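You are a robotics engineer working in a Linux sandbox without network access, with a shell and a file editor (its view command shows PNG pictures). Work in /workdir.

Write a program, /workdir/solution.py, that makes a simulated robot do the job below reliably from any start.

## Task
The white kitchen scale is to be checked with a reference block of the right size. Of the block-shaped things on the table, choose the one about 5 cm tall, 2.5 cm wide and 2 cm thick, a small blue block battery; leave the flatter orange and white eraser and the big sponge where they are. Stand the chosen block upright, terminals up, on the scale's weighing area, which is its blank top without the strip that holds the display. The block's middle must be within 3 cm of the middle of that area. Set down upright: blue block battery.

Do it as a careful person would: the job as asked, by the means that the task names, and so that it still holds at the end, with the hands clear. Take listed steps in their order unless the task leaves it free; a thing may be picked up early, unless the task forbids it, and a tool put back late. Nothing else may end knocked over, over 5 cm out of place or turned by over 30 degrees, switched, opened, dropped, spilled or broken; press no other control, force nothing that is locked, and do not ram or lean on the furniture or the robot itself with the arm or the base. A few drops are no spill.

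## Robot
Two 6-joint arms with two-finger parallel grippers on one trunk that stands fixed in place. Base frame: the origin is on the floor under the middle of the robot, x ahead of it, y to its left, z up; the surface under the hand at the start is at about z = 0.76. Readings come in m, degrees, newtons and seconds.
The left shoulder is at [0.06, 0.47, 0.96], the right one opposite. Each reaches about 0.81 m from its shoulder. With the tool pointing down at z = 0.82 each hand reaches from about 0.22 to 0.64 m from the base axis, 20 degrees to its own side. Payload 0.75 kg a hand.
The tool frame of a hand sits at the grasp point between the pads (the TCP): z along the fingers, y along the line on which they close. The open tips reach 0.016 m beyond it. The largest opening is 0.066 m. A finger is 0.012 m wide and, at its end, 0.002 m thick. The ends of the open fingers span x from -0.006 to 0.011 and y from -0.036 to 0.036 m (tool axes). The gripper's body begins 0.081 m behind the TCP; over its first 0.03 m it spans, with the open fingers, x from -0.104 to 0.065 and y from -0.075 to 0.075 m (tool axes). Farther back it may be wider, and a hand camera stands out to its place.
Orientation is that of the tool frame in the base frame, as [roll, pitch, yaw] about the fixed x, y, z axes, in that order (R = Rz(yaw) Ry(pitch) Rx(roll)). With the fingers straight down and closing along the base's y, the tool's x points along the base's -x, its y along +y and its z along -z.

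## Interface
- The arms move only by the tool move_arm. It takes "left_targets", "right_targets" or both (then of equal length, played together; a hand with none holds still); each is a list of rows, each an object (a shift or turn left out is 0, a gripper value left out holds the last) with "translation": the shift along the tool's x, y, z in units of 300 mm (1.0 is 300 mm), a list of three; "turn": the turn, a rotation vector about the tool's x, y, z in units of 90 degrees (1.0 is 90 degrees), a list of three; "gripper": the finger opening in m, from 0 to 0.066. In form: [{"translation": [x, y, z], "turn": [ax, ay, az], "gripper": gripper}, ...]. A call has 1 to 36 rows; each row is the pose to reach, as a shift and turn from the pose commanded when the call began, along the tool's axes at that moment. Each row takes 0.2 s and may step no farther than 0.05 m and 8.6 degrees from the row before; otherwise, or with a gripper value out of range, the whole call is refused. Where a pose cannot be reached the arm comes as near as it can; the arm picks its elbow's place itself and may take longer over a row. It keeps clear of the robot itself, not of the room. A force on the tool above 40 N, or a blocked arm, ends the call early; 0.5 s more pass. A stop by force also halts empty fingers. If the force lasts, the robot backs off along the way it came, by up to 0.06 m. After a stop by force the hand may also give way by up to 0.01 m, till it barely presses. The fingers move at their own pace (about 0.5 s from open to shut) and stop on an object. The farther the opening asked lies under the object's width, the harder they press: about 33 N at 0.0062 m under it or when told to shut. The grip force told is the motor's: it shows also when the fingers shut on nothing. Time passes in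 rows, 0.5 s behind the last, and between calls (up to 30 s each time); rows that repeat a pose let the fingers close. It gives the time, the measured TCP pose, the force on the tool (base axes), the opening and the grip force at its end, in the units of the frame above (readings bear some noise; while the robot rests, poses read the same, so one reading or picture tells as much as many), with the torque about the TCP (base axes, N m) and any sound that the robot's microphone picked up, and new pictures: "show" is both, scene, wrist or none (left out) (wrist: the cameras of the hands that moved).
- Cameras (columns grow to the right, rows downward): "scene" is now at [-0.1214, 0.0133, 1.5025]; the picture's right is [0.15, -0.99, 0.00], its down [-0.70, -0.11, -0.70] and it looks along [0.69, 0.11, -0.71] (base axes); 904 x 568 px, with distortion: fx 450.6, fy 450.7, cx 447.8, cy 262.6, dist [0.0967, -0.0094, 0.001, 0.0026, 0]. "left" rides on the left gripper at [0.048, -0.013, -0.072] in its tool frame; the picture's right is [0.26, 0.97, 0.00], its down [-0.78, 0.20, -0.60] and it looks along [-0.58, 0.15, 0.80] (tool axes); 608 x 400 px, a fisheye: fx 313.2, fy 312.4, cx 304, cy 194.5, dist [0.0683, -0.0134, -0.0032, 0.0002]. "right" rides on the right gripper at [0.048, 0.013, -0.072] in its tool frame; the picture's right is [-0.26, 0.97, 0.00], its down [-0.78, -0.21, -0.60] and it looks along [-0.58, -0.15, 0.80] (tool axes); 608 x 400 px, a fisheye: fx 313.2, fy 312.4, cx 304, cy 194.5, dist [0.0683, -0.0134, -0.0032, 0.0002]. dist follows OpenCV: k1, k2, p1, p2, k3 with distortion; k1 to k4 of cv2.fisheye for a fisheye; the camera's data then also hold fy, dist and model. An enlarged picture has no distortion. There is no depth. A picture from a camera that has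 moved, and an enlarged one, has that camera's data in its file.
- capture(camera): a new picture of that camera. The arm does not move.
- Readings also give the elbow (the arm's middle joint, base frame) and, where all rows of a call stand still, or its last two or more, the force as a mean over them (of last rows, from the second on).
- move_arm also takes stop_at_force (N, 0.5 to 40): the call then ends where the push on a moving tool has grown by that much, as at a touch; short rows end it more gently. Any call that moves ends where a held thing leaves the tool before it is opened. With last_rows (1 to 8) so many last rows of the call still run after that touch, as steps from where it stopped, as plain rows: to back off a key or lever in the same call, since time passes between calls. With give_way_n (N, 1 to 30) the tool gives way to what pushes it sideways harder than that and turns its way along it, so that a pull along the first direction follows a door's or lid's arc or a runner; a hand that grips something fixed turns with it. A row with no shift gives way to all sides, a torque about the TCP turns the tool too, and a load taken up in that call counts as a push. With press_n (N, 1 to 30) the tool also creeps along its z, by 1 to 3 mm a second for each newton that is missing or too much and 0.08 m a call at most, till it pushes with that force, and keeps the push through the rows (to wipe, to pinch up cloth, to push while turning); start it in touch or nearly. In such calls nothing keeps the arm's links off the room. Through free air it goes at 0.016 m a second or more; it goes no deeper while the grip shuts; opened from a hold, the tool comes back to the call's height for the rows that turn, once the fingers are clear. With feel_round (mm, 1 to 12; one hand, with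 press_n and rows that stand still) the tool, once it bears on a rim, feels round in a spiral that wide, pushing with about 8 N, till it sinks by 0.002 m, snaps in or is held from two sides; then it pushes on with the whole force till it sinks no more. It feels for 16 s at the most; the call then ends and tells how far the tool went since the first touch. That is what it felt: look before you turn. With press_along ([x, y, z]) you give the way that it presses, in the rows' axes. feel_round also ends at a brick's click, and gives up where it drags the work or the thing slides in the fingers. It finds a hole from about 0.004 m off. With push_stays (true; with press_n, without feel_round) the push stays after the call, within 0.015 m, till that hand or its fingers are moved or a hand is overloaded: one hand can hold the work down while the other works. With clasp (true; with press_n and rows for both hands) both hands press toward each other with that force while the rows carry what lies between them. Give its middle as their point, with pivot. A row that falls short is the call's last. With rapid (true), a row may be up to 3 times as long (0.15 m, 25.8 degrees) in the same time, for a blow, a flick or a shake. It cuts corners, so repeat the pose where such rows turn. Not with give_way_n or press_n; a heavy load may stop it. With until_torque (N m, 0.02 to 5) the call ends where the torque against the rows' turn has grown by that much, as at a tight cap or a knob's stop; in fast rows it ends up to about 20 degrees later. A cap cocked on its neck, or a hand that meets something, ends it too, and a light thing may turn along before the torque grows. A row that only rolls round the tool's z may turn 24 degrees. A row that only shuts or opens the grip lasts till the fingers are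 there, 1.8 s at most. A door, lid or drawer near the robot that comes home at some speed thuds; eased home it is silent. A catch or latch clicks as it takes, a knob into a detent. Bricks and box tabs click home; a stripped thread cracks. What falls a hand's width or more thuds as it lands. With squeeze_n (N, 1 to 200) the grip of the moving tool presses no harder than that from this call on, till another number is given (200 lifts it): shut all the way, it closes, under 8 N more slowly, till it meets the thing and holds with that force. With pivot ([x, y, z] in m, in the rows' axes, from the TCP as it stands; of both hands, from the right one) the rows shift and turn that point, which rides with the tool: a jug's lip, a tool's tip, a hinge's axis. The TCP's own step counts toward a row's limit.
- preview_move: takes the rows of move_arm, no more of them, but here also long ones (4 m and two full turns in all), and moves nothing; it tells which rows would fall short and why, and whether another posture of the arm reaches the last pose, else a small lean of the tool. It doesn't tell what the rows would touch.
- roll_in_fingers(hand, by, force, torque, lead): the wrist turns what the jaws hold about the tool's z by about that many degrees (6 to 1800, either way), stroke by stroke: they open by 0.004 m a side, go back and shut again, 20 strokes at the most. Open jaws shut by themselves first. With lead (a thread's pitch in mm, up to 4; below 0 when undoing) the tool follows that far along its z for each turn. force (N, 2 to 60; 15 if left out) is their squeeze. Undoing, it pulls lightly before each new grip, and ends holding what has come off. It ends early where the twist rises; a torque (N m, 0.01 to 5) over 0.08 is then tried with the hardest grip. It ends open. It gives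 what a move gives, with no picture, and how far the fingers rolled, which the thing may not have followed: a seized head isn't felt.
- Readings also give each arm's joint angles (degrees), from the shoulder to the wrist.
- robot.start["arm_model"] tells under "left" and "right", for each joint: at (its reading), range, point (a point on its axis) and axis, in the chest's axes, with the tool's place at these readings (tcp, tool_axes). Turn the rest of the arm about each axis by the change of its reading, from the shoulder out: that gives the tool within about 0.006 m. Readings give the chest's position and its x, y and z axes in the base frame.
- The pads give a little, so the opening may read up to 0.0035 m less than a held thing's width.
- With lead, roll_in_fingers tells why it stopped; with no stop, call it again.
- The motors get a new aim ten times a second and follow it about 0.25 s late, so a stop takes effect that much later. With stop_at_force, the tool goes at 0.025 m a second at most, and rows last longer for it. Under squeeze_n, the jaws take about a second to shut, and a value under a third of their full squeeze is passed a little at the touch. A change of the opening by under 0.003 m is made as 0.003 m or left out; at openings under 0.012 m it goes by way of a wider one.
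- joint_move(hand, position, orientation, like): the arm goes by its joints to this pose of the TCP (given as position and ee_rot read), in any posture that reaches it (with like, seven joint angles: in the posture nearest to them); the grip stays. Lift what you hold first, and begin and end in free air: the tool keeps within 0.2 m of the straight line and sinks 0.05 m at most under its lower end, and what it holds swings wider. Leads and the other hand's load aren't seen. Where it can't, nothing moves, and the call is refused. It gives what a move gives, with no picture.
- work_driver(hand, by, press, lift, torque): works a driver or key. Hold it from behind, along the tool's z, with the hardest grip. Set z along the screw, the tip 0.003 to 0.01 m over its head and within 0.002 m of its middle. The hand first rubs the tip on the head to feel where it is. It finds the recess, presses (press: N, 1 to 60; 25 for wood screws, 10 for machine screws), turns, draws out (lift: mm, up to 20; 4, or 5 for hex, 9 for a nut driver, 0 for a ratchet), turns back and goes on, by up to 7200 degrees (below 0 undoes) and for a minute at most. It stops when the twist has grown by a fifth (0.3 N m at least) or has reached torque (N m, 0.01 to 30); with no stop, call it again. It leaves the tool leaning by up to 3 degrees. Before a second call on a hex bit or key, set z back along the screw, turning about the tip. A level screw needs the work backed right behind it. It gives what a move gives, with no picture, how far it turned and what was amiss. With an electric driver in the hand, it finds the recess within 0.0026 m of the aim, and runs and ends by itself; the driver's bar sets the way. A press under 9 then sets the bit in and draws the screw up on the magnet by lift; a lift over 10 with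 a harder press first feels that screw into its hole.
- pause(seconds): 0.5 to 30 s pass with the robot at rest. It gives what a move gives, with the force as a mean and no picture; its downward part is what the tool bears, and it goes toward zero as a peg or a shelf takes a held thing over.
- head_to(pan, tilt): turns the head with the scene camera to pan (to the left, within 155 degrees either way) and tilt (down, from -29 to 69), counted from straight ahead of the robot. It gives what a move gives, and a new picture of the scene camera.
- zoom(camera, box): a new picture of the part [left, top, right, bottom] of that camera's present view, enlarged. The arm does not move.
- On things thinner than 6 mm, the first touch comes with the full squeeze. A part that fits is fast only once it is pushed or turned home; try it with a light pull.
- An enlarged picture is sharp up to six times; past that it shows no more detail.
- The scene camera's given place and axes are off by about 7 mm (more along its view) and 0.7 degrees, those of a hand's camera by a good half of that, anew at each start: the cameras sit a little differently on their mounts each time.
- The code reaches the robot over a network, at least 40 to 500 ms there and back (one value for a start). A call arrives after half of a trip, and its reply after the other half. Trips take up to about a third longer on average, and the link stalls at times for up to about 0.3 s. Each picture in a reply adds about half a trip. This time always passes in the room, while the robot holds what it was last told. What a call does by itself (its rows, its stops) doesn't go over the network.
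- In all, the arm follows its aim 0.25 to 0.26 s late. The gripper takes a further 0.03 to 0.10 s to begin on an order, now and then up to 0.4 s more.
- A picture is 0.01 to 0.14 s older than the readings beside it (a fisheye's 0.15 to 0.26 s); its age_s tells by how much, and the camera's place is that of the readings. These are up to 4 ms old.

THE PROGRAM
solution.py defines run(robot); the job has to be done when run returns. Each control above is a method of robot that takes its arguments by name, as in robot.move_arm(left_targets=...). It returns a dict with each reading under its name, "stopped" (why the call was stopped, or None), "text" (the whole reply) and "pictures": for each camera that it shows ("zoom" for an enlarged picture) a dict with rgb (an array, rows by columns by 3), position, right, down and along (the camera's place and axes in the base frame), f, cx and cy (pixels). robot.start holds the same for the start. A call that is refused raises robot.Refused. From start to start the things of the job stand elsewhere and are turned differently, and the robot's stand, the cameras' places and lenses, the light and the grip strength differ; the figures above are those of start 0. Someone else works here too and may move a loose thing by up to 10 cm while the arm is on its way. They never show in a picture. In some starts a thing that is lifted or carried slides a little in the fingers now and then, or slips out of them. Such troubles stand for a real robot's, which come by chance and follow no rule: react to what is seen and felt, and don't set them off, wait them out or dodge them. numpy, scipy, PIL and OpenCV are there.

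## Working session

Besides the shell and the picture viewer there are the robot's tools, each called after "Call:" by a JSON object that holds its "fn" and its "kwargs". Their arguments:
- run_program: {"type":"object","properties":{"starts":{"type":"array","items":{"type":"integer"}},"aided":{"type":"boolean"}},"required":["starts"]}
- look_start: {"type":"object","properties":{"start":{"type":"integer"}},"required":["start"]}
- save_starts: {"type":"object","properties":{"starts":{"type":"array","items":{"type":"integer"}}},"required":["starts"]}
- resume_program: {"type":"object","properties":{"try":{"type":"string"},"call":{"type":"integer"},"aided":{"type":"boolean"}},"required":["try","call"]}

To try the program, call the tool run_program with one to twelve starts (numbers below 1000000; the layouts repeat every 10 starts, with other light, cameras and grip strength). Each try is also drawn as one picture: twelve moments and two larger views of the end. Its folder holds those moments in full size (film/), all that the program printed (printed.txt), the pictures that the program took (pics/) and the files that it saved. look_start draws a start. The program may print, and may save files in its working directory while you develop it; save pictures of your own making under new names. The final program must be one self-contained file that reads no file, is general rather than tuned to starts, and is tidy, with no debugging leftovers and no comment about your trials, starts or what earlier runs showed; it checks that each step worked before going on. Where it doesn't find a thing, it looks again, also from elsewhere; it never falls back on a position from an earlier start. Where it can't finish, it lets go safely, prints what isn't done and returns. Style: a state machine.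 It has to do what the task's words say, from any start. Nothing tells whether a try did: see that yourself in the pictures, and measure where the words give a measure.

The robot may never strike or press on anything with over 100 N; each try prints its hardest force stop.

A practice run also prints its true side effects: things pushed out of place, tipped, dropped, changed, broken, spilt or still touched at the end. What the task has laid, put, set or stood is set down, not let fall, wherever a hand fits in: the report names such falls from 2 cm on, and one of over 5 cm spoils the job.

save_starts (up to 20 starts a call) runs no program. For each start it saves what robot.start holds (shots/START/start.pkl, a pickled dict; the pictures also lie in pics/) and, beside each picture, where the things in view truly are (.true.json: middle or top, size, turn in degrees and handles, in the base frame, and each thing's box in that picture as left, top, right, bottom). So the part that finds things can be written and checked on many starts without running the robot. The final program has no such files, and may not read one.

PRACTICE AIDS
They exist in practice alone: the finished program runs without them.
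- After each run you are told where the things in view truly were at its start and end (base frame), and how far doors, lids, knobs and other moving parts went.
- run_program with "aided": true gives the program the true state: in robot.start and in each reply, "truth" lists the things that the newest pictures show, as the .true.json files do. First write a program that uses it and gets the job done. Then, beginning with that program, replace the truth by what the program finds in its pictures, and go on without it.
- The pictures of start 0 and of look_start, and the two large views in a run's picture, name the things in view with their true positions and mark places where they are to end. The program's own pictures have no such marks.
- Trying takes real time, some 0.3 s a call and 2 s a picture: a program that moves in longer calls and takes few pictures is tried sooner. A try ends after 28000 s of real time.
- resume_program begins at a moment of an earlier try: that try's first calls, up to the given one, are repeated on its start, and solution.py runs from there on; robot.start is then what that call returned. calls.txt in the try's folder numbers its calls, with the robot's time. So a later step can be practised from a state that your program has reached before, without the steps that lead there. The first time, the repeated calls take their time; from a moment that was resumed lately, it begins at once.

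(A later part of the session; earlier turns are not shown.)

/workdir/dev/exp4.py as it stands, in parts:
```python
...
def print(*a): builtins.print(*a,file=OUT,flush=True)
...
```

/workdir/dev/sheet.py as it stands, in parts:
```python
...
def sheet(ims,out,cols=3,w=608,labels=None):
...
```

View /workdir/dev/a.png

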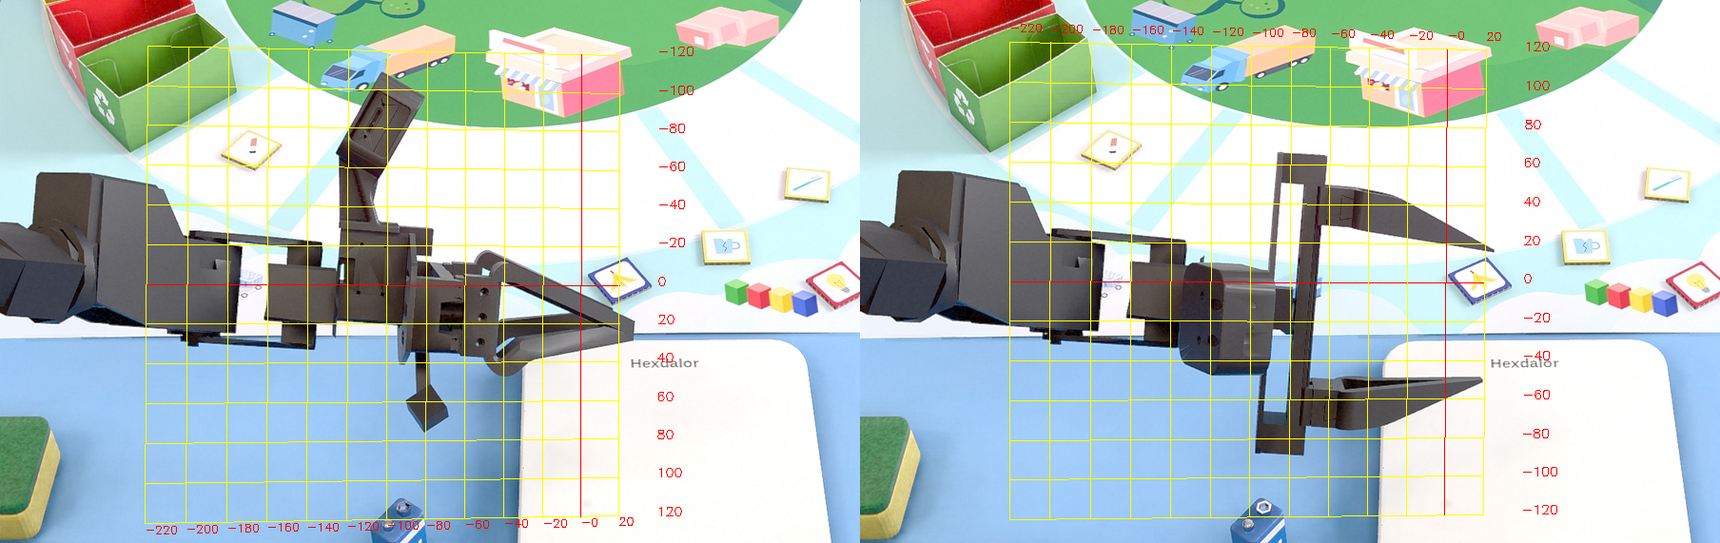

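```bash
cd /workdir; cat > dev/data.py <<'EOF'
import pickle,glob,numpy as np
def items(pat='runs/00[57]_*'):
    for f in sorted(glob.glob(pat+'/log.pkl')):
        L=pickle.load(open(f,'rb')); yield f.split('/')[1],L
def truth(r,name='block battery'): return next((o for o in r.get('truth',[]) if o['name']==name),None)
EOF
python3 - <<'EOF'
import pickle,sys,numpy as np,cv2
sys.path.insert(0,'dev'); from data import *; from sheet import sheet
ims=[];lab=[]
def feat(rgb):
    im=cv2.GaussianBlur(rgb.astype(np.float32),(0,0),1.0)+10
    g=np.log(im[...,2]/im[...,1]); r=np.log(im[...,2]/im[...,0])
    return g,r
for name,L in items():
    if name[-2:] not in('t5','t7','t8','11','12','t4'): continue
    row=[]
    for n,t,kw,r in L:
        if (t=='bat' and not row) or t in('pre','pre7','lift'):
            if not r.get('pictures'): continue
            rgb=r['pictures']['zoom' if t=='bat' else 'left']['rgb']; g,rr=feat(rgb)
            v=cv2.applyColorMap(np.clip(g/0.9*255,0,255).astype(np.uint8),cv2.COLORMAP_TURBO)[...,::-1]
            row+=[rgb,np.ascontiguousarray(v)]
    ims+=row; lab+=[name]*len(row)
sheet(ims,'dev/a.png',6,300,lab)
EOF
```

```text
(no output)
```

View /workdir/dev/a.png

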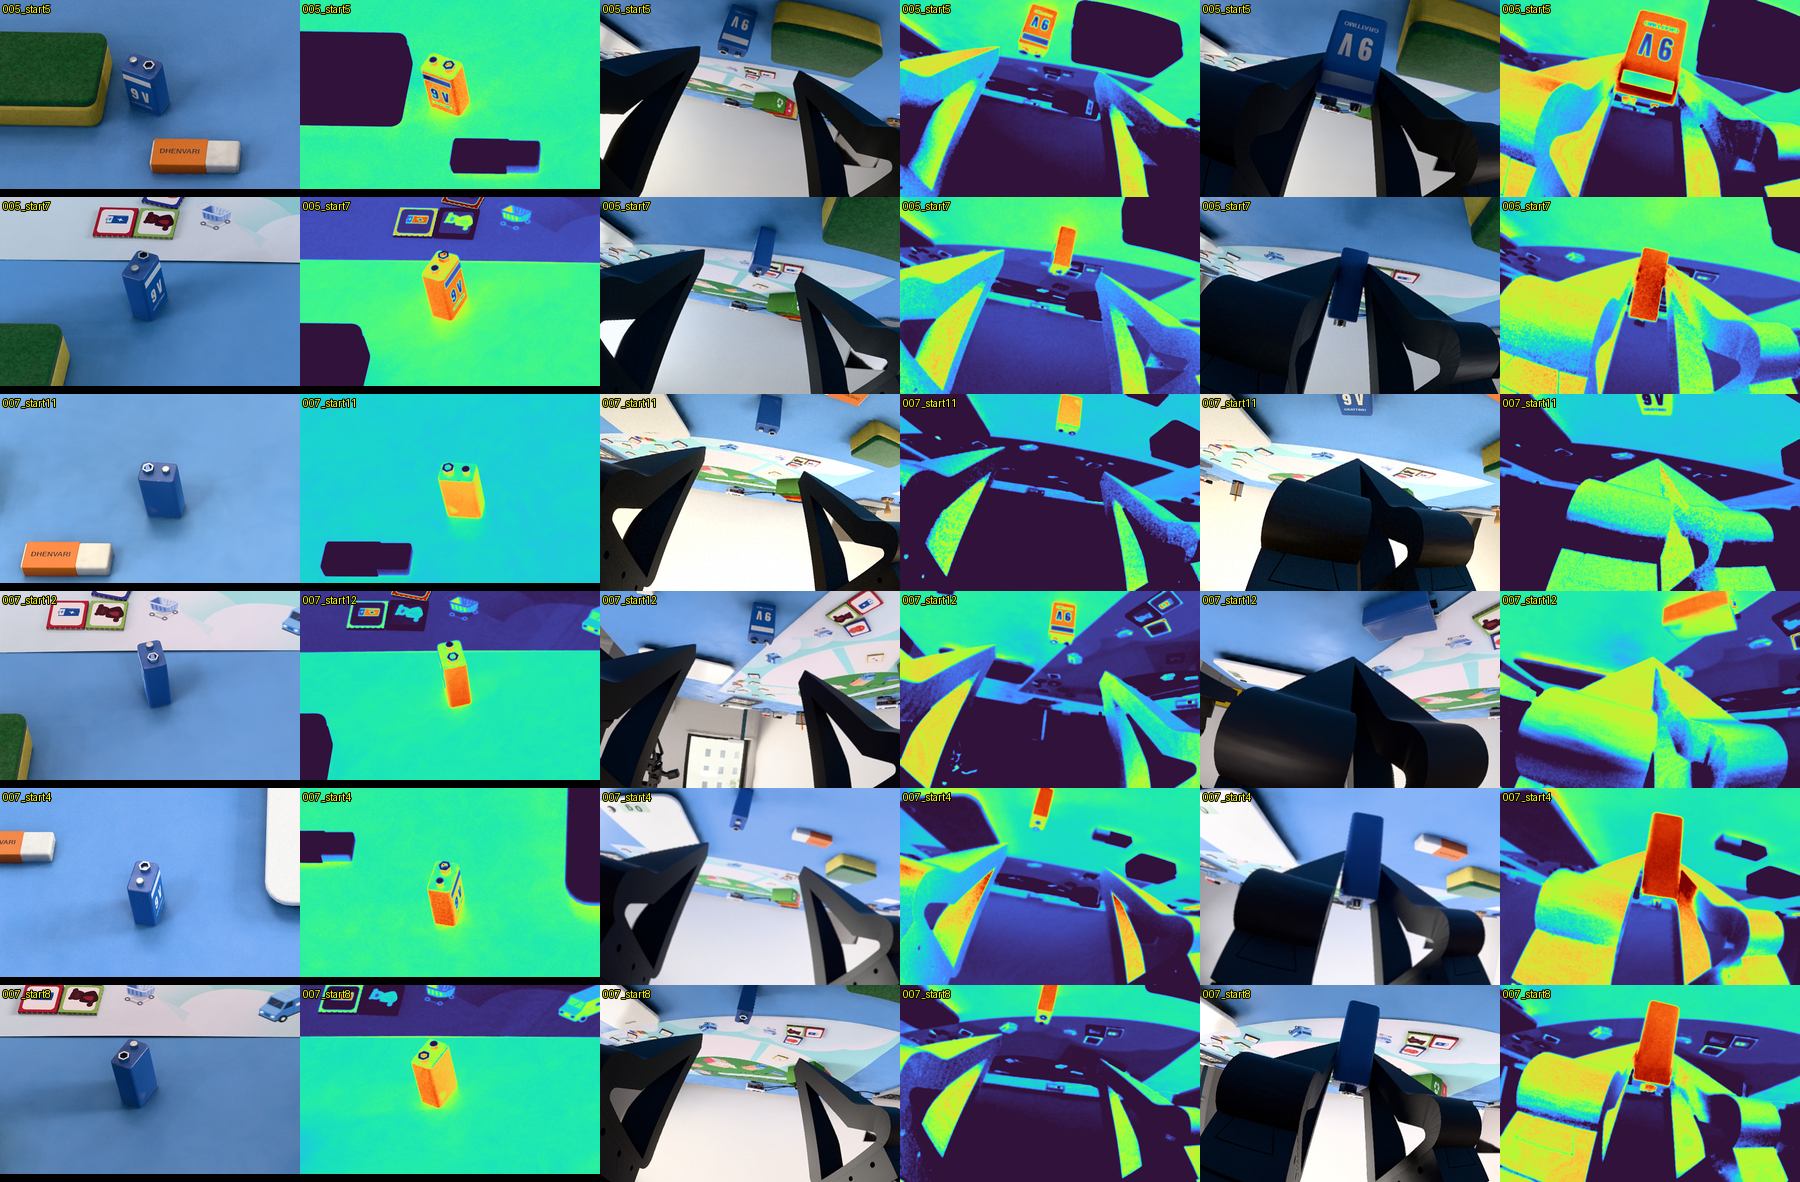

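```bash
cd /workdir; python3 - <<'EOF'
import pickle,sys,numpy as np,cv2
sys.path.insert(0,'dev'); from data import *; from sheet import sheet
ims=[];lab=[]
for name,L in items('runs/007_*'):
    if name[-2:] not in('t6','t9','11','12','t4','15'): continue
    for n,t,kw,r in L:
        if t=='look': ims.append(r['pictures']['left']['rgb']); lab.append(name)
        if t=='scale' and name[-2:] in ('t6','12'): ims.append(r['pictures']['zoom']['rgb']); lab.append(name)
sheet(ims,'dev/a.png',4,450,lab)
EOF
```

```text
(no output)
```

View /workdir/dev/a.png

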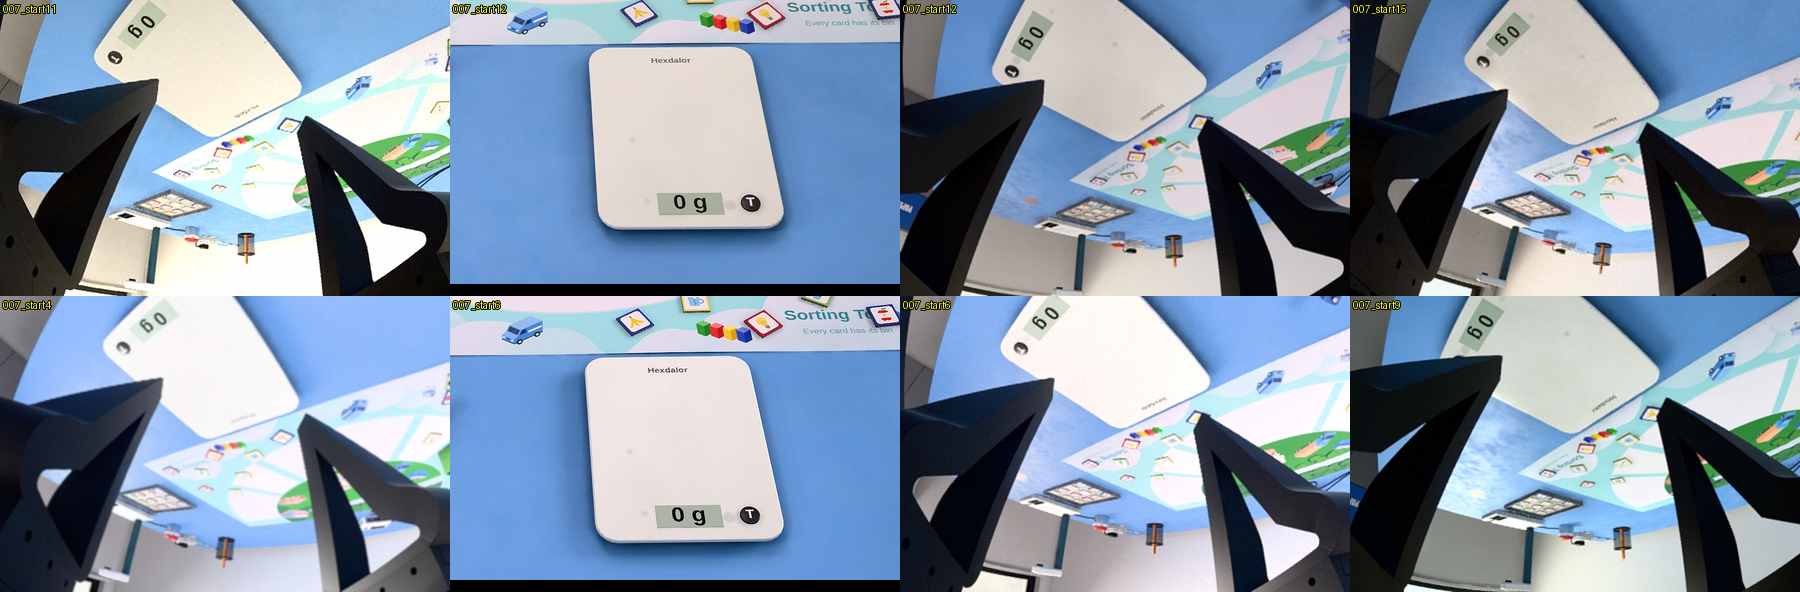

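```bash
cd /workdir && ls -la . dev && cat dev/head.py
```

```text
.:
total 36
drwxr-xr-x  7 agent agent 4096 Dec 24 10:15 .
drwxr-xr-x 22 root  root  4096 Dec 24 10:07 ..
drwxr-xr-x  2 agent agent 4096 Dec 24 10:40 dev
drwxr-xr-x  2 agent agent 4096 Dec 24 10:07 pics
drwxr-xr-x 25 agent agent 4096 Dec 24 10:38 runs
drwxr-xr-x 22 agent agent 4096 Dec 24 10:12 shots
-rw-r--r--  1 agent agent 5188 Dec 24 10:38 solution.py
drwxr-xr-x  3 agent agent 4096 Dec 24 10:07 start0

dev:
total 14244
drwxr-xr-x 2 agent agent    4096 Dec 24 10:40 .
drwxr-xr-x 7 agent agent    4096 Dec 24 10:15 ..
-rw-r--r-- 1 agent agent 1428943 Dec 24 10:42 a.png
-rw-r--r-- 1 agent agent     913 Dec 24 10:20 an1.py
-rw-r--r-- 1 agent agent    2200 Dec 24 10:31 an3.py
-rw-r--r-- 1 agent agent    1822 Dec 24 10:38 an4.py
-rw-r--r-- 1 agent agent     275 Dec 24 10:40 data.py
-rw-r--r-- 1 agent agent    3734 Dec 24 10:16 exp1.py
-rw-r--r-- 1 agent agent    6942 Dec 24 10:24 exp2.py
-rw-r--r-- 1 agent agent    6230 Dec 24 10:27 exp3.py
-rw-r--r-- 1 agent agent    7135 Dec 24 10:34 exp4.py
-rw-r--r-- 1 agent agent    5188 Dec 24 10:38 exp5.py
-rw-r--r-- 1 agent agent    4360 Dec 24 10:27 head.py
-rw-r--r-- 1 agent agent    1181 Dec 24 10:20 kin.py
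-rw-r--r-- 1 agent agent     736 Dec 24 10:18 sheet.py
-rw-r--r-- 1 agent agent 2731929 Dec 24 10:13 sheet0.png
-rw-r--r-- 1 agent agent 2570834 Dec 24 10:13 sheet12.png
-rw-r--r-- 1 agent agent 2592973 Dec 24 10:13 sheet16.png
-rw-r--r-- 1 agent agent 2654955 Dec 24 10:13 sheet4.png
-rw-r--r-- 1 agent agent 2515928 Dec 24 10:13 sheet8.png
import numpy as np, pickle
from scipy.spatial.transform import Rotation as Rot
np.set_printoptions(precision=2,suppress=True,linewidth=200)
LOG=[]
import builtins
OUT=open('out.txt','w')
def print(*a): builtins.print(*a,file=OUT,flush=True)
UP=np.array([0,0,1.])
def rz(a): c,s=np.cos(a),np.sin(a); return np.array([[c,-s,0],[s,c,0],[0,0,1]])
def ry(a): c,s=np.cos(a),np.sin(a); return np.array([[c,0,s],[0,1,0],[-s,0,c]])
def tool(az,tilt): return rz(az)@ry(np.pi-tilt)
class Link:
    def __init__(s,robot): s.robot=robot; s.last=robot.start; LOG.append(('start','',{},robot.start))
    def call(s,name,tag='',**kw):
        r=getattr(s.robot,name)(**kw)
        LOG.append((name,tag,kw,r))
        if 'left_position' in r: s.last=r
        return r
class Arm:
    def __init__(s,link,side):
        s.link,s.side=link,side; st=link.robot.start; m=st['arm_model'][side]
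        P=np.array(m['point'])+st['chest position']; s.sh=P[1]
        s.l1,s.l2,s.l3=[np.linalg.norm(v) for v in (P[3]-P[1],P[5]-P[3],np.array(m['tcp'])-m['point'][5])]
        s.aim=s.pose()
        s.lag=np.radians([[-.15,-2.1,-.6,-.6,-.7,-.5],[.15,.3,.8,.6,.5,.5]])
    def pose(s): r=s.link.last; return np.array(r[s.side+'_position']), Rot.from_euler('xyz',r[s.side+'_ee_rot'],degrees=True).as_matrix()
    def ik(s,p,R):
        w=p-s.l3*R[:,2]-s.sh; d=np.linalg.norm(w); a=np.arctan2(w[1],w[0])
        b=np.arccos(np.clip((d*d-s.l1**2-s.l2**2)/(2*s.l1*s.l2),-1,1))
        sh=np.arccos(w[2]/d)-np.arctan2(s.l2*np.sin(b),s.l1+s.l2*np.cos(b))
        M=(rz(a)@ry(sh+b)).T@R
        return np.array([a,sh,b,np.arctan2(M[1,2],M[0,2]),np.arccos(np.clip(M[2,2],-1,1)),np.arctan2(M[2,1],-M[2,0])])
    def fk(s,q):
        U=rz(q[0])@ry(q[1]); F=U@ry(q[2]); R=F@rz(q[3])@ry(q[4])@rz(q[5])
        return s.sh+s.l1*U[:,2]+s.l2*F[:,2]+s.l3*R[:,2],R
    def jmove(s,p,R,tag=''):
        r=s.link.call('joint_move',tag,hand=s.side,position=list(map(float,p)),orientation=Rot.from_matrix(R).as_euler('xyz',degrees=True).tolist())
        s.aim=(p,R); print(tag,'t',r['time_s'],(s.pose()[0]-p)*1e3,np.degrees(s.ik(p,R)-s.ik(*s.pose())),r[s.side+'_joint angles'])
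    def go(s,p,R,grip=None,step=0.02,joint=False,tag='',hold=1,**kw):
        p0,R0=s.pose(); q0=s.ik(p0,R0); q1=s.ik(p,R)
        w=Rot.from_matrix(R0.T@R).as_rotvec()
        n=int(max(1,np.ceil(np.linalg.norm(p-p0)/step),np.ceil(np.degrees(np.linalg.norm(w))/5)))
        qs=[q0+(q1-q0)*k/n if joint else s.ik(p0+(p-p0)*k/n,R0@Rot.from_rotvec(w*k/n).as_matrix()) for k in range(1,n+1)]
        off=s.ik(*s.aim)-q0; prev=q0; path=[s.aim]; moved=np.zeros(6)
        for q in qs:
            d=q-prev; big=np.abs(d)>np.radians(0.05)
            off=np.where(big,np.where(d>0,s.lag[1],s.lag[0]),off); moved=np.where(big,np.where(d*moved>0,moved+d,d),moved); prev=np.where(big,q,prev)
            pc,Rc=s.fk(q+off)
            pl,Rl=path[-1]; wl=Rot.from_matrix(Rl.T@Rc).as_rotvec()
            m=int(max(1,np.ceil(np.linalg.norm(pc-pl)/0.045),np.ceil(np.degrees(np.linalg.norm(wl))/8)))
            path+=[(pl+(pc-pl)*k/m,Rl@Rot.from_rotvec(wl*k/m).as_matrix()) for k in range(1,m+1)]
        path=path[1:]+[path[-1]]*hold
        while path:
            part,path=path[:30],path[30:]; pa,Ra=s.aim
            rows=[dict(translation=(Ra.T@(pc-pa)/0.3).tolist(),turn=(Rot.from_matrix(Ra.T@Rc).as_rotvec(degrees=True)/90).tolist(),**({} if grip is None else dict(gripper=grip))) for pc,Rc in part]
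            r=s.link.call('move_arm',tag,**{s.side+'_targets':rows},**({} if path else kw)); s.aim=part[-1]
            if r['stopped']: break
        qm=s.ik(*s.pose()); e=s.ik(*s.aim)-qm
        if r['stopped']: s.aim=s.pose(); print('STOP',r['text'])
        b=find(r,'block battery')
        print(f'{tag:6s}','t',r['time_s'],'err',(s.pose()[0]-p)*1e3,'e',np.degrees(e),'mv',np.round(np.degrees(moved)),'gap',r[s.side+'_finger_gap'],b and f"{b['centre']} {np.round((b['centre']-s.pose()[0])*1e3)} {b['yaw']} {b['tilt']}")
        return r
def find(r,name):
    return next((o for o in r.get('truth',[]) if o['name']==name),None)
def zoom(L,c,half,tag):
    P=L.scene; d=np.array(c)-P['position']; cx=P['cx']+P['f']*(d@P['right'])/(d@P['along']); cy=P['cy']+P['f']*(d@P['down'])/(d@P['along'])
    h=half*P['f']/np.linalg.norm(d)
    return L.call('zoom',tag,camera='scene',box=[int(cx-h*1.59),int(cy-h),int(cx+h*1.59),int(cy+h)])
```

```bash
cd /workdir && cat dev/exp5.py | sed -n '1,400p' | tail -n 150; cat dev/data.py dev/sheet.py; ls runs
```

```text
import numpy as np, pickle
from scipy.spatial.transform import Rotation as Rot
np.set_printoptions(precision=2,suppress=True,linewidth=200)
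LOG=[]
import builtins
OUT=open('out.txt','w')
def print(*a): builtins.print(*a,file=OUT,flush=True)
UP=np.array([0,0,1.])
def rz(a): c,s=np.cos(a),np.sin(a); return np.array([[c,-s,0],[s,c,0],[0,0,1]])
def ry(a): c,s=np.cos(a),np.sin(a); return np.array([[c,0,s],[0,1,0],[-s,0,c]])
def tool(az,tilt): return rz(az)@ry(np.pi-tilt)
class Link:
    def __init__(s,robot): s.robot=robot; s.last=robot.start; LOG.append(('start','',{},robot.start))
    def call(s,name,tag='',**kw):
        r=getattr(s.robot,name)(**kw)
        LOG.append((name,tag,kw,r))
        if 'left_position' in r: s.last=r
        return r
class Arm:
    def __init__(s,link,side):
        s.link,s.side=link,side; st=link.robot.start; m=st['arm_model'][side]
        P=np.array(m['point'])+st['chest position']; s.sh=P[1]
        s.l1,s.l2,s.l3=[np.linalg.norm(v) for v in (P[3]-P[1],P[5]-P[3],np.array(m['tcp'])-m['point'][5])]
        s.aim=s.pose()
        s.lag=np.radians([[-.15,-2.1,-.6,-.6,-.7,-.5],[.15,.3,.8,.6,.5,.5]])
    def pose(s): r=s.link.last; return np.array(r[s.side+'_position']), Rot.from_euler('xyz',r[s.side+'_ee_rot'],degrees=True).as_matrix()
    def ik(s,p,R):
        w=p-s.l3*R[:,2]-s.sh; d=np.linalg.norm(w); a=np.arctan2(w[1],w[0])
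        b=np.arccos(np.clip((d*d-s.l1**2-s.l2**2)/(2*s.l1*s.l2),-1,1))
        sh=np.arccos(w[2]/d)-np.arctan2(s.l2*np.sin(b),s.l1+s.l2*np.cos(b))
        M=(rz(a)@ry(sh+b)).T@R
        return np.array([a,sh,b,np.arctan2(M[1,2],M[0,2]),np.arccos(np.clip(M[2,2],-1,1)),np.arctan2(M[2,1],-M[2,0])])
    def fk(s,q):
        U=rz(q[0])@ry(q[1]); F=U@ry(q[2]); R=F@rz(q[3])@ry(q[4])@rz(q[5])
        return s.sh+s.l1*U[:,2]+s.l2*F[:,2]+s.l3*R[:,2],R
    def jmove(s,p,R,tag=''):
        r=s.link.call('joint_move',tag,hand=s.side,position=list(map(float,p)),orientation=Rot.from_matrix(R).as_euler('xyz',degrees=True).tolist())
        s.aim=(p,R); print(tag,'t',r['time_s'],(s.pose()[0]-p)*1e3,np.degrees(s.ik(p,R)-s.ik(*s.pose())),r[s.side+'_joint angles'])
    def go(s,p,R,grip=None,step=0.02,joint=False,tag='',hold=1,**kw):
        p0,R0=s.pose(); q0=s.ik(p0,R0); q1=s.ik(p,R)
        w=Rot.from_matrix(R0.T@R).as_rotvec()
        n=int(max(1,np.ceil(np.linalg.norm(p-p0)/step),np.ceil(np.degrees(np.linalg.norm(w))/5)))
        qs=[q0+(q1-q0)*k/n if joint else s.ik(p0+(p-p0)*k/n,R0@Rot.from_rotvec(w*k/n).as_matrix()) for k in range(1,n+1)]
        off=s.ik(*s.aim)-q0; prev=q0; path=[s.aim]; moved=np.zeros(6)
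        for q in qs:
            d=q-prev; big=np.abs(d)>np.radians(0.05)
            off=np.where(big,np.where(d>0,s.lag[1],s.lag[0]),off); moved=np.where(big,np.where(d*moved>0,moved+d,d),moved); prev=np.where(big,q,prev)
            pc,Rc=s.fk(q+off)
            pl,Rl=path[-1]; wl=Rot.from_matrix(Rl.T@Rc).as_rotvec()
            m=int(max(1,np.ceil(np.linalg.norm(pc-pl)/0.045),np.ceil(np.degrees(np.linalg.norm(wl))/8)))
            path+=[(pl+(pc-pl)*k/m,Rl@Rot.from_rotvec(wl*k/m).as_matrix()) for k in range(1,m+1)]
        path=path[1:]+[path[-1]]*hold
        while path:
            part,path=path[:30],path[30:]; pa,Ra=s.aim
            rows=[dict(translation=(Ra.T@(pc-pa)/0.3).tolist(),turn=(Rot.from_matrix(Ra.T@Rc).as_rotvec(degrees=True)/90).tolist(),**({} if grip is None else dict(gripper=grip))) for pc,Rc in part]
            r=s.link.call('move_arm',tag,**{s.side+'_targets':rows},**({} if path else kw)); s.aim=part[-1]
            if r['stopped']: break
        qm=s.ik(*s.pose()); e=s.ik(*s.aim)-qm
        if r['stopped']: s.aim=s.pose(); print('STOP',r['text'])
        b=find(r,'block battery')
        print(f'{tag:6s}','t',r['time_s'],'err',(s.pose()[0]-p)*1e3,'e',np.degrees(e),'mv',np.round(np.degrees(moved)),'gap',r[s.side+'_finger_gap'],b and f"{b['centre']} {np.round((b['centre']-s.pose()[0])*1e3)} {b['yaw']} {b['tilt']}")
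        return r
def find(r,name):
    return next((o for o in r.get('truth',[]) if o['name']==name),None)
def zoom(L,c,half,tag):
    P=L.scene; d=np.array(c)-P['position']; cx=P['cx']+P['f']*(d@P['right'])/(d@P['along']); cy=P['cy']+P['f']*(d@P['down'])/(d@P['along'])
    h=half*P['f']/np.linalg.norm(d)
    return L.call('zoom',tag,camera='scene',box=[int(cx-h*1.59),int(cy-h),int(cx+h*1.59),int(cy+h)])
def run(robot):
    L=Link(robot); a=Arm(L,'left'); ra=Arm(L,'right')
    try:
        ra.jmove(np.array([0.32,-0.42,1.03]),tool(0.2,0),'parkR'); a.jmove(np.array([0.32,0.42,1.03]),tool(-0.2,0),'parkL')
        r=L.call('head_to','survey',pan=0,tilt=45); L.scene=r['pictures']['scene']
        p=np.array([0.46,0.0,0.92]); v=p+[0,0.08,0]-L.scene['position']; v/=np.linalg.norm(v)
        z=np.array([0,-1.,0]); z-=v*(z@v); z/=np.linalg.norm(z)
        for y in (v,np.cross(z,v)):
            if y[0]<0: y=-y
            R=np.c_[np.cross(y,z),y,z]
            a.go(p,R,joint=True,step=0.03,tag='side',hold=3); zoom(L,p+[0,0.08,0],0.14,'hand')
        r=L.call('preview_move','pv',left_targets=[dict(translation=[0,0,0.1]),dict(translation=[0,0,1.5])]); print(r['text'])
    finally:
        pickle.dump(LOG,open('log.pkl','wb'))
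import pickle,glob,numpy as np
def items(pat='runs/00[57]_*'):
    for f in sorted(glob.glob(pat+'/log.pkl')):
        L=pickle.load(open(f,'rb')); yield f.split('/')[1],L
def truth(r,name='block battery'): return next((o for o in r.get('truth',[]) if o['name']==name),None)
import sys,numpy as np
from PIL import Image, ImageDraw
def sheet(ims,out,cols=3,w=608,labels=None):
    ims=[Image.open(i).convert('RGB') if isinstance(i,str) else Image.fromarray(i) for i in ims]
    ims=[i.resize((w,int(i.height*w/i.width)),Image.LANCZOS) for i in ims]
    h=max(i.height for i in ims); rows=-(-len(ims)//cols)
    o=Image.new('RGB',(w*cols,h*rows))
    for k,i in enumerate(ims):
        o.paste(i,((k%cols)*w,(k//cols)*h))
        if labels: ImageDraw.Draw(o).text(((k%cols)*w+3,(k//cols)*h+3),str(labels[k]),fill=(255,255,0),stroke_width=1,stroke_fill=(0,0,0))
    o.save(out)
if __name__=='__main__':
    sheet(sys.argv[4:],sys.argv[1],int(sys.argv[2]),int(sys.argv[3]),[a.split('/')[-1] for a in sys.argv[4:]])
002_start2
003_start2
004_start0
004_start5
004_start7
005_start0
005_start5
005_start7
006_start0
006_start1
006_start3
006_start7
007_start11
007_start12
007_start13
007_start15
007_start16
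007_start18
007_start4
007_start6
007_start8
007_start9
008_start10
```

```bash
cd /workdir && cat > dev/v1.py <<'E'
import sys; sys.path.insert(0,'dev')
from data import *; from sheet import sheet
L=pickle.load(open('runs/007_start9/log.pkl','rb'))
ims=[];lab=[]
for m,t,kw,r in L:
    print(m,t,list(r.get('pictures',{}).keys()), truth(r) and (truth(r)['centre'],truth(r)['yaw'],truth(r)['tilt']))
    if m!='start':
      for k,p in r.get('pictures',{}).items(): ims.append(p['rgb']); lab.append(t+' '+k)
sheet(ims,'dev/a.png',3,600,lab)
print(L[0][3]['truth'])
E
python3 dev/v1.py; cat dev/exp4.py | tail -n 50
```

```text
start  ['scene', 'right', 'left'] ([0.507, 0.188, 0.784], 101.0, 0)
joint_move parkR [] ([0.507, 0.188, 0.784], 101.0, 0)
joint_move parkL [] ([0.507, 0.188, 0.784], 101.0, 0)
head_to survey ['scene'] ([0.507, 0.188, 0.784], 101.0, 0)
zoom scale ['zoom'] ([0.507, 0.188, 0.784], 101.0, 0)
zoom bat ['zoom'] ([0.507, 0.188, 0.784], 101.0, 0)
move_arm look ['left'] ([0.507, 0.188, 0.784], 101.0, 0)
move_arm pre ['left'] ([0.507, 0.188, 0.784], 101.0, 0)
move_arm pre5 ['left'] ([0.507, 0.188, 0.784], 101.0, 0)
move_arm at ['left'] ([0.507, 0.188, 0.784], 101.0, 0)
move_arm close ['left'] ([0.507, 0.177, 0.785], 94.0, 2)
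move_arm lift ['scene', 'left'] ([0.496, 0.186, 0.769], 88.0, 90)
move_arm lost ['scene', 'left'] ([0.496, 0.186, 0.769], 88.0, 90)
move_arm back [] ([0.496, 0.186, 0.769], 88.0, 90)
move_arm park [] ([0.496, 0.186, 0.769], 88.0, 90)
capture final ['scene'] ([0.496, 0.186, 0.769], 88.0, 90)
zoom bat ['zoom'] ([0.496, 0.186, 0.769], 88.0, 90)
[{'name': 'block battery', 'centre': [0.507, 0.188, 0.784], 'size': [0.026, 0.018, 0.048], 'yaw': 101.0, 'tilt': 0, 'foot_top_z': [0.76, 0.808]}, {'name': 'kitchen scale pan', 'top': [0.438, -0.15, 0.778], 'size': [0.146, 0.14], 'yaw': -90.0}, {'name': 'kitchen scale tare button', 'centre': [0.334, -0.205, 0.779], 'handles': [[0.334, -0.205, 0.781]], 'moves': 'slides', 'axis': [0.0, 0.0, -1.0], 'now': -0.0, 'shut_open': [0.0, 0.002]}, {'name': 'sponge', 'centre': [0.43, 0.25, 0.776], 'corners': [[0.46, 0.205, 0.763], [0.46, 0.295, 0.763], [0.4, 0.295, 0.763], [0.4, 0.205, 0.789]], 'top_z': 0.792}, {'name': 'kitchen scale', 'centre': [0.42, -0.15, 0.769], 'size': [0.17, 0.22, 0.018], 'yaw': -90.0, 'tilt': 0, 'foot_top_z': [0.76, 0.778]}, {'name': 'pencil eraser', 'centre': [0.37, 0.13, 0.766], 'size': [0.062, 0.022, 0.012], 'yaw': -90.0, 'tilt': 0, 'foot_top_z': [0.76, 0.772]}, {'name': 'battery card', 'centre': [0.589, 0.192, 0.762], 'size': [0.03, 0.03, 0.003], 'yaw': -91.0, 'tilt': 0, 'foot_top_z': [0.76, 0.763]}, {'name': 'teddy card', 'centre': [0.588, 0.161, 0.762], 'size': [0.03, 0.03, 0.003], 'yaw': -92.0, 'tilt': 0, 'foot_top_z': [0.76, 0.763]}, {'name': 'banana peel card', 'centre': [0.595, -0.125, 0.762], 'size': [0.03, 0.03, 0.003], 'yaw': -59.0, 'tilt': 0, 'foot_top_z': [0.76, 0.763]}, {'name': 'tomato card', 'centre': [0.622, 0.158, 0.762], 'size': [0.03, 0.03, 0.003], 'yaw': -105.0, 'tilt': 0, 'foot_top_z': [0.76, 0.763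]}, {'name': 'light bulb card', 'centre': [0.59, -0.265, 0.762], 'size': [0.03, 0.03, 0.003], 'yaw': -57.0, 'tilt': 0, 'foot_top_z': [0.76, 0.763]}, {'name': 'cracked cup card', 'centre': [0.625, -0.195, 0.762], 'size': [0.03, 0.03, 0.003], 'yaw': -89.0, 'tilt': 0, 'foot_top_z': [0.76, 0.763]}, {'name': 'cigarette end card', 'centre': [0.725, 0.13, 0.762], 'size': [0.03, 0.03, 0.003], 'yaw': -121.0, 'tilt': 0, 'foot_top_z': [0.76, 0.763]}, {'name': 'bottle card', 'centre': [0.635, -0.335, 0.762], 'size': [0.03, 0.03, 0.003], 'yaw': -119.0, 'tilt': 0, 'foot_top_z': [0.76, 0.763]}, {'name': 'toothbrush card', 'centre': [0.685, -0.255, 0.762], 'size': [0.03, 0.03, 0.003], 'yaw': -99.0, 'tilt': 0, 'foot_top_z': [0.76, 0.763]}]
        print(f'{tag:6s}','t',r['time_s'],'err',(s.pose()[0]-p)*1e3,'e',np.degrees(e),'mv',np.round(np.degrees(moved)),'gap',r[s.side+'_finger_gap'],b and f"{b['centre']} {np.round((b['centre']-s.pose()[0])*1e3)} {b['yaw']} {b['tilt']}")
        return r
def find(r,name):
    return next((o for o in r.get('truth',[]) if o['name']==name),None)
def zoom(L,c,half,tag):
    P=L.scene; d=np.array(c)-P['position']; cx=P['cx']+P['f']*(d@P['right'])/(d@P['along']); cy=P['cy']+P['f']*(d@P['down'])/(d@P['along'])
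    h=half*P['f']/np.linalg.norm(d)
    return L.call('zoom',tag,camera='scene',box=[int(cx-h*1.59),int(cy-h),int(cx+h*1.59),int(cy+h)])
def run(robot):
    L=Link(robot); a=Arm(L,'left'); ra=Arm(L,'right')
    PK=np.array([0.32,0.42,1.03]),tool(-0.2,0)
    try:
        ra.jmove(np.array([0.32,-0.42,1.03]),tool(0.2,0),'parkR'); a.jmove(*PK,'parkL')
        r=L.call('head_to','survey',pan=0,tilt=50); L.scene=r['pictures']['scene']
        pan=find(r,'kitchen scale pan'); zoom(L,np.array(pan['top'])-[.02,0,0],0.14,'scale')
        t=np.array(pan['top']); az2=np.arctan2(t[1]-.47,t[0]-.06)
        for attempt in range(3):
            b=find(r,'block battery'); pan=find(r,'kitchen scale pan'); print(b,pan)
            zoom(L,b['centre'],0.07,'bat')
            if attempt==0: a.go(t+rz(az2)@[-0.12,0,0.17],tool(az2,np.radians(20)),joint=True,step=0.035,tag='look',show='wrist')
            c=np.array(b['centre']); az0=np.degrees(np.arctan2(c[1]-.47,c[0]-.06))
            az=np.radians(az0+((b['yaw']-az0+45)%90-45)); T=np.radians(43)
            R=tool(az,T); g=c+[0,0,0.011]
            a.go(g-R[:,2]*0.09+UP*0.02,R,joint=True,step=0.03,tag='pre',grip=0.066,show='wrist')
            r=a.go(g-R[:,2]*0.05,R,tag='pre5',show='wrist')
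            b2=find(r,'block battery')
            if b2 and np.linalg.norm(b2['centre']-c)<0.01: break
            print('MOVED',b,b2)
            a.go(*PK,joint=True,step=0.035,tag='park'); r=L.call('capture','survey',camera='scene')
        r=a.go(g,R,tag='at',step=0.012,show='wrist')
        r=L.call('move_arm','close',left_targets=[dict(gripper=0.0)]*2,show='wrist'); print(find(r,'block battery'),r['left_finger_gap'],r['left_finger_force'])
        r=a.go(a.pose()[0]+[0,0,0.045],R,tag='lift',step=0.012,show='both')
        pan=find(r,'kitchen scale pan') or pan
        t=np.array(pan['top'])+[0,0,0.035]; az2=np.arctan2(t[1]-.47,t[0]-.06); R2=tool(az2,T)
        if r['left_finger_gap']>0.01 and not r['stopped']:
            r=a.go(t+[0,0,0.03],R2,tag='over',step=0.02,show='wrist')
        if r['left_finger_gap']>0.01 and not r['stopped']:
            for k in range(12):
                p,Rn=a.pose(); r=a.go(np.r_[t[:2],p[2]-0.004],R2,tag='down',hold=0)
                if p[2]-a.pose()[0][2]<0.0015: break
            r=L.call('move_arm','open',left_targets=[dict(gripper=0.06)]*2,show='wrist'); print(find(r,'block battery'),r['left_position'])
        else:
            print('LOST',r['stopped'],r['text']); r=L.call('move_arm','lost',left_targets=[dict(gripper=0.06)]*2,show='both'); print('LOST',find(r,'block battery'))
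        p,Rn=a.pose()
        r=a.go(p-Rn[:,2]*0.08+UP*0.02,Rn,tag='back',step=0.015)
        a.go(*PK,joint=True,step=0.035,tag='park'); r=L.call('capture','final',camera='scene')
        b=find(r,'block battery'); print(b)
        if b: zoom(L,b['centre'],0.07,'bat')
    finally:
        pickle.dump(LOG,open('log.pkl','wb'))
```

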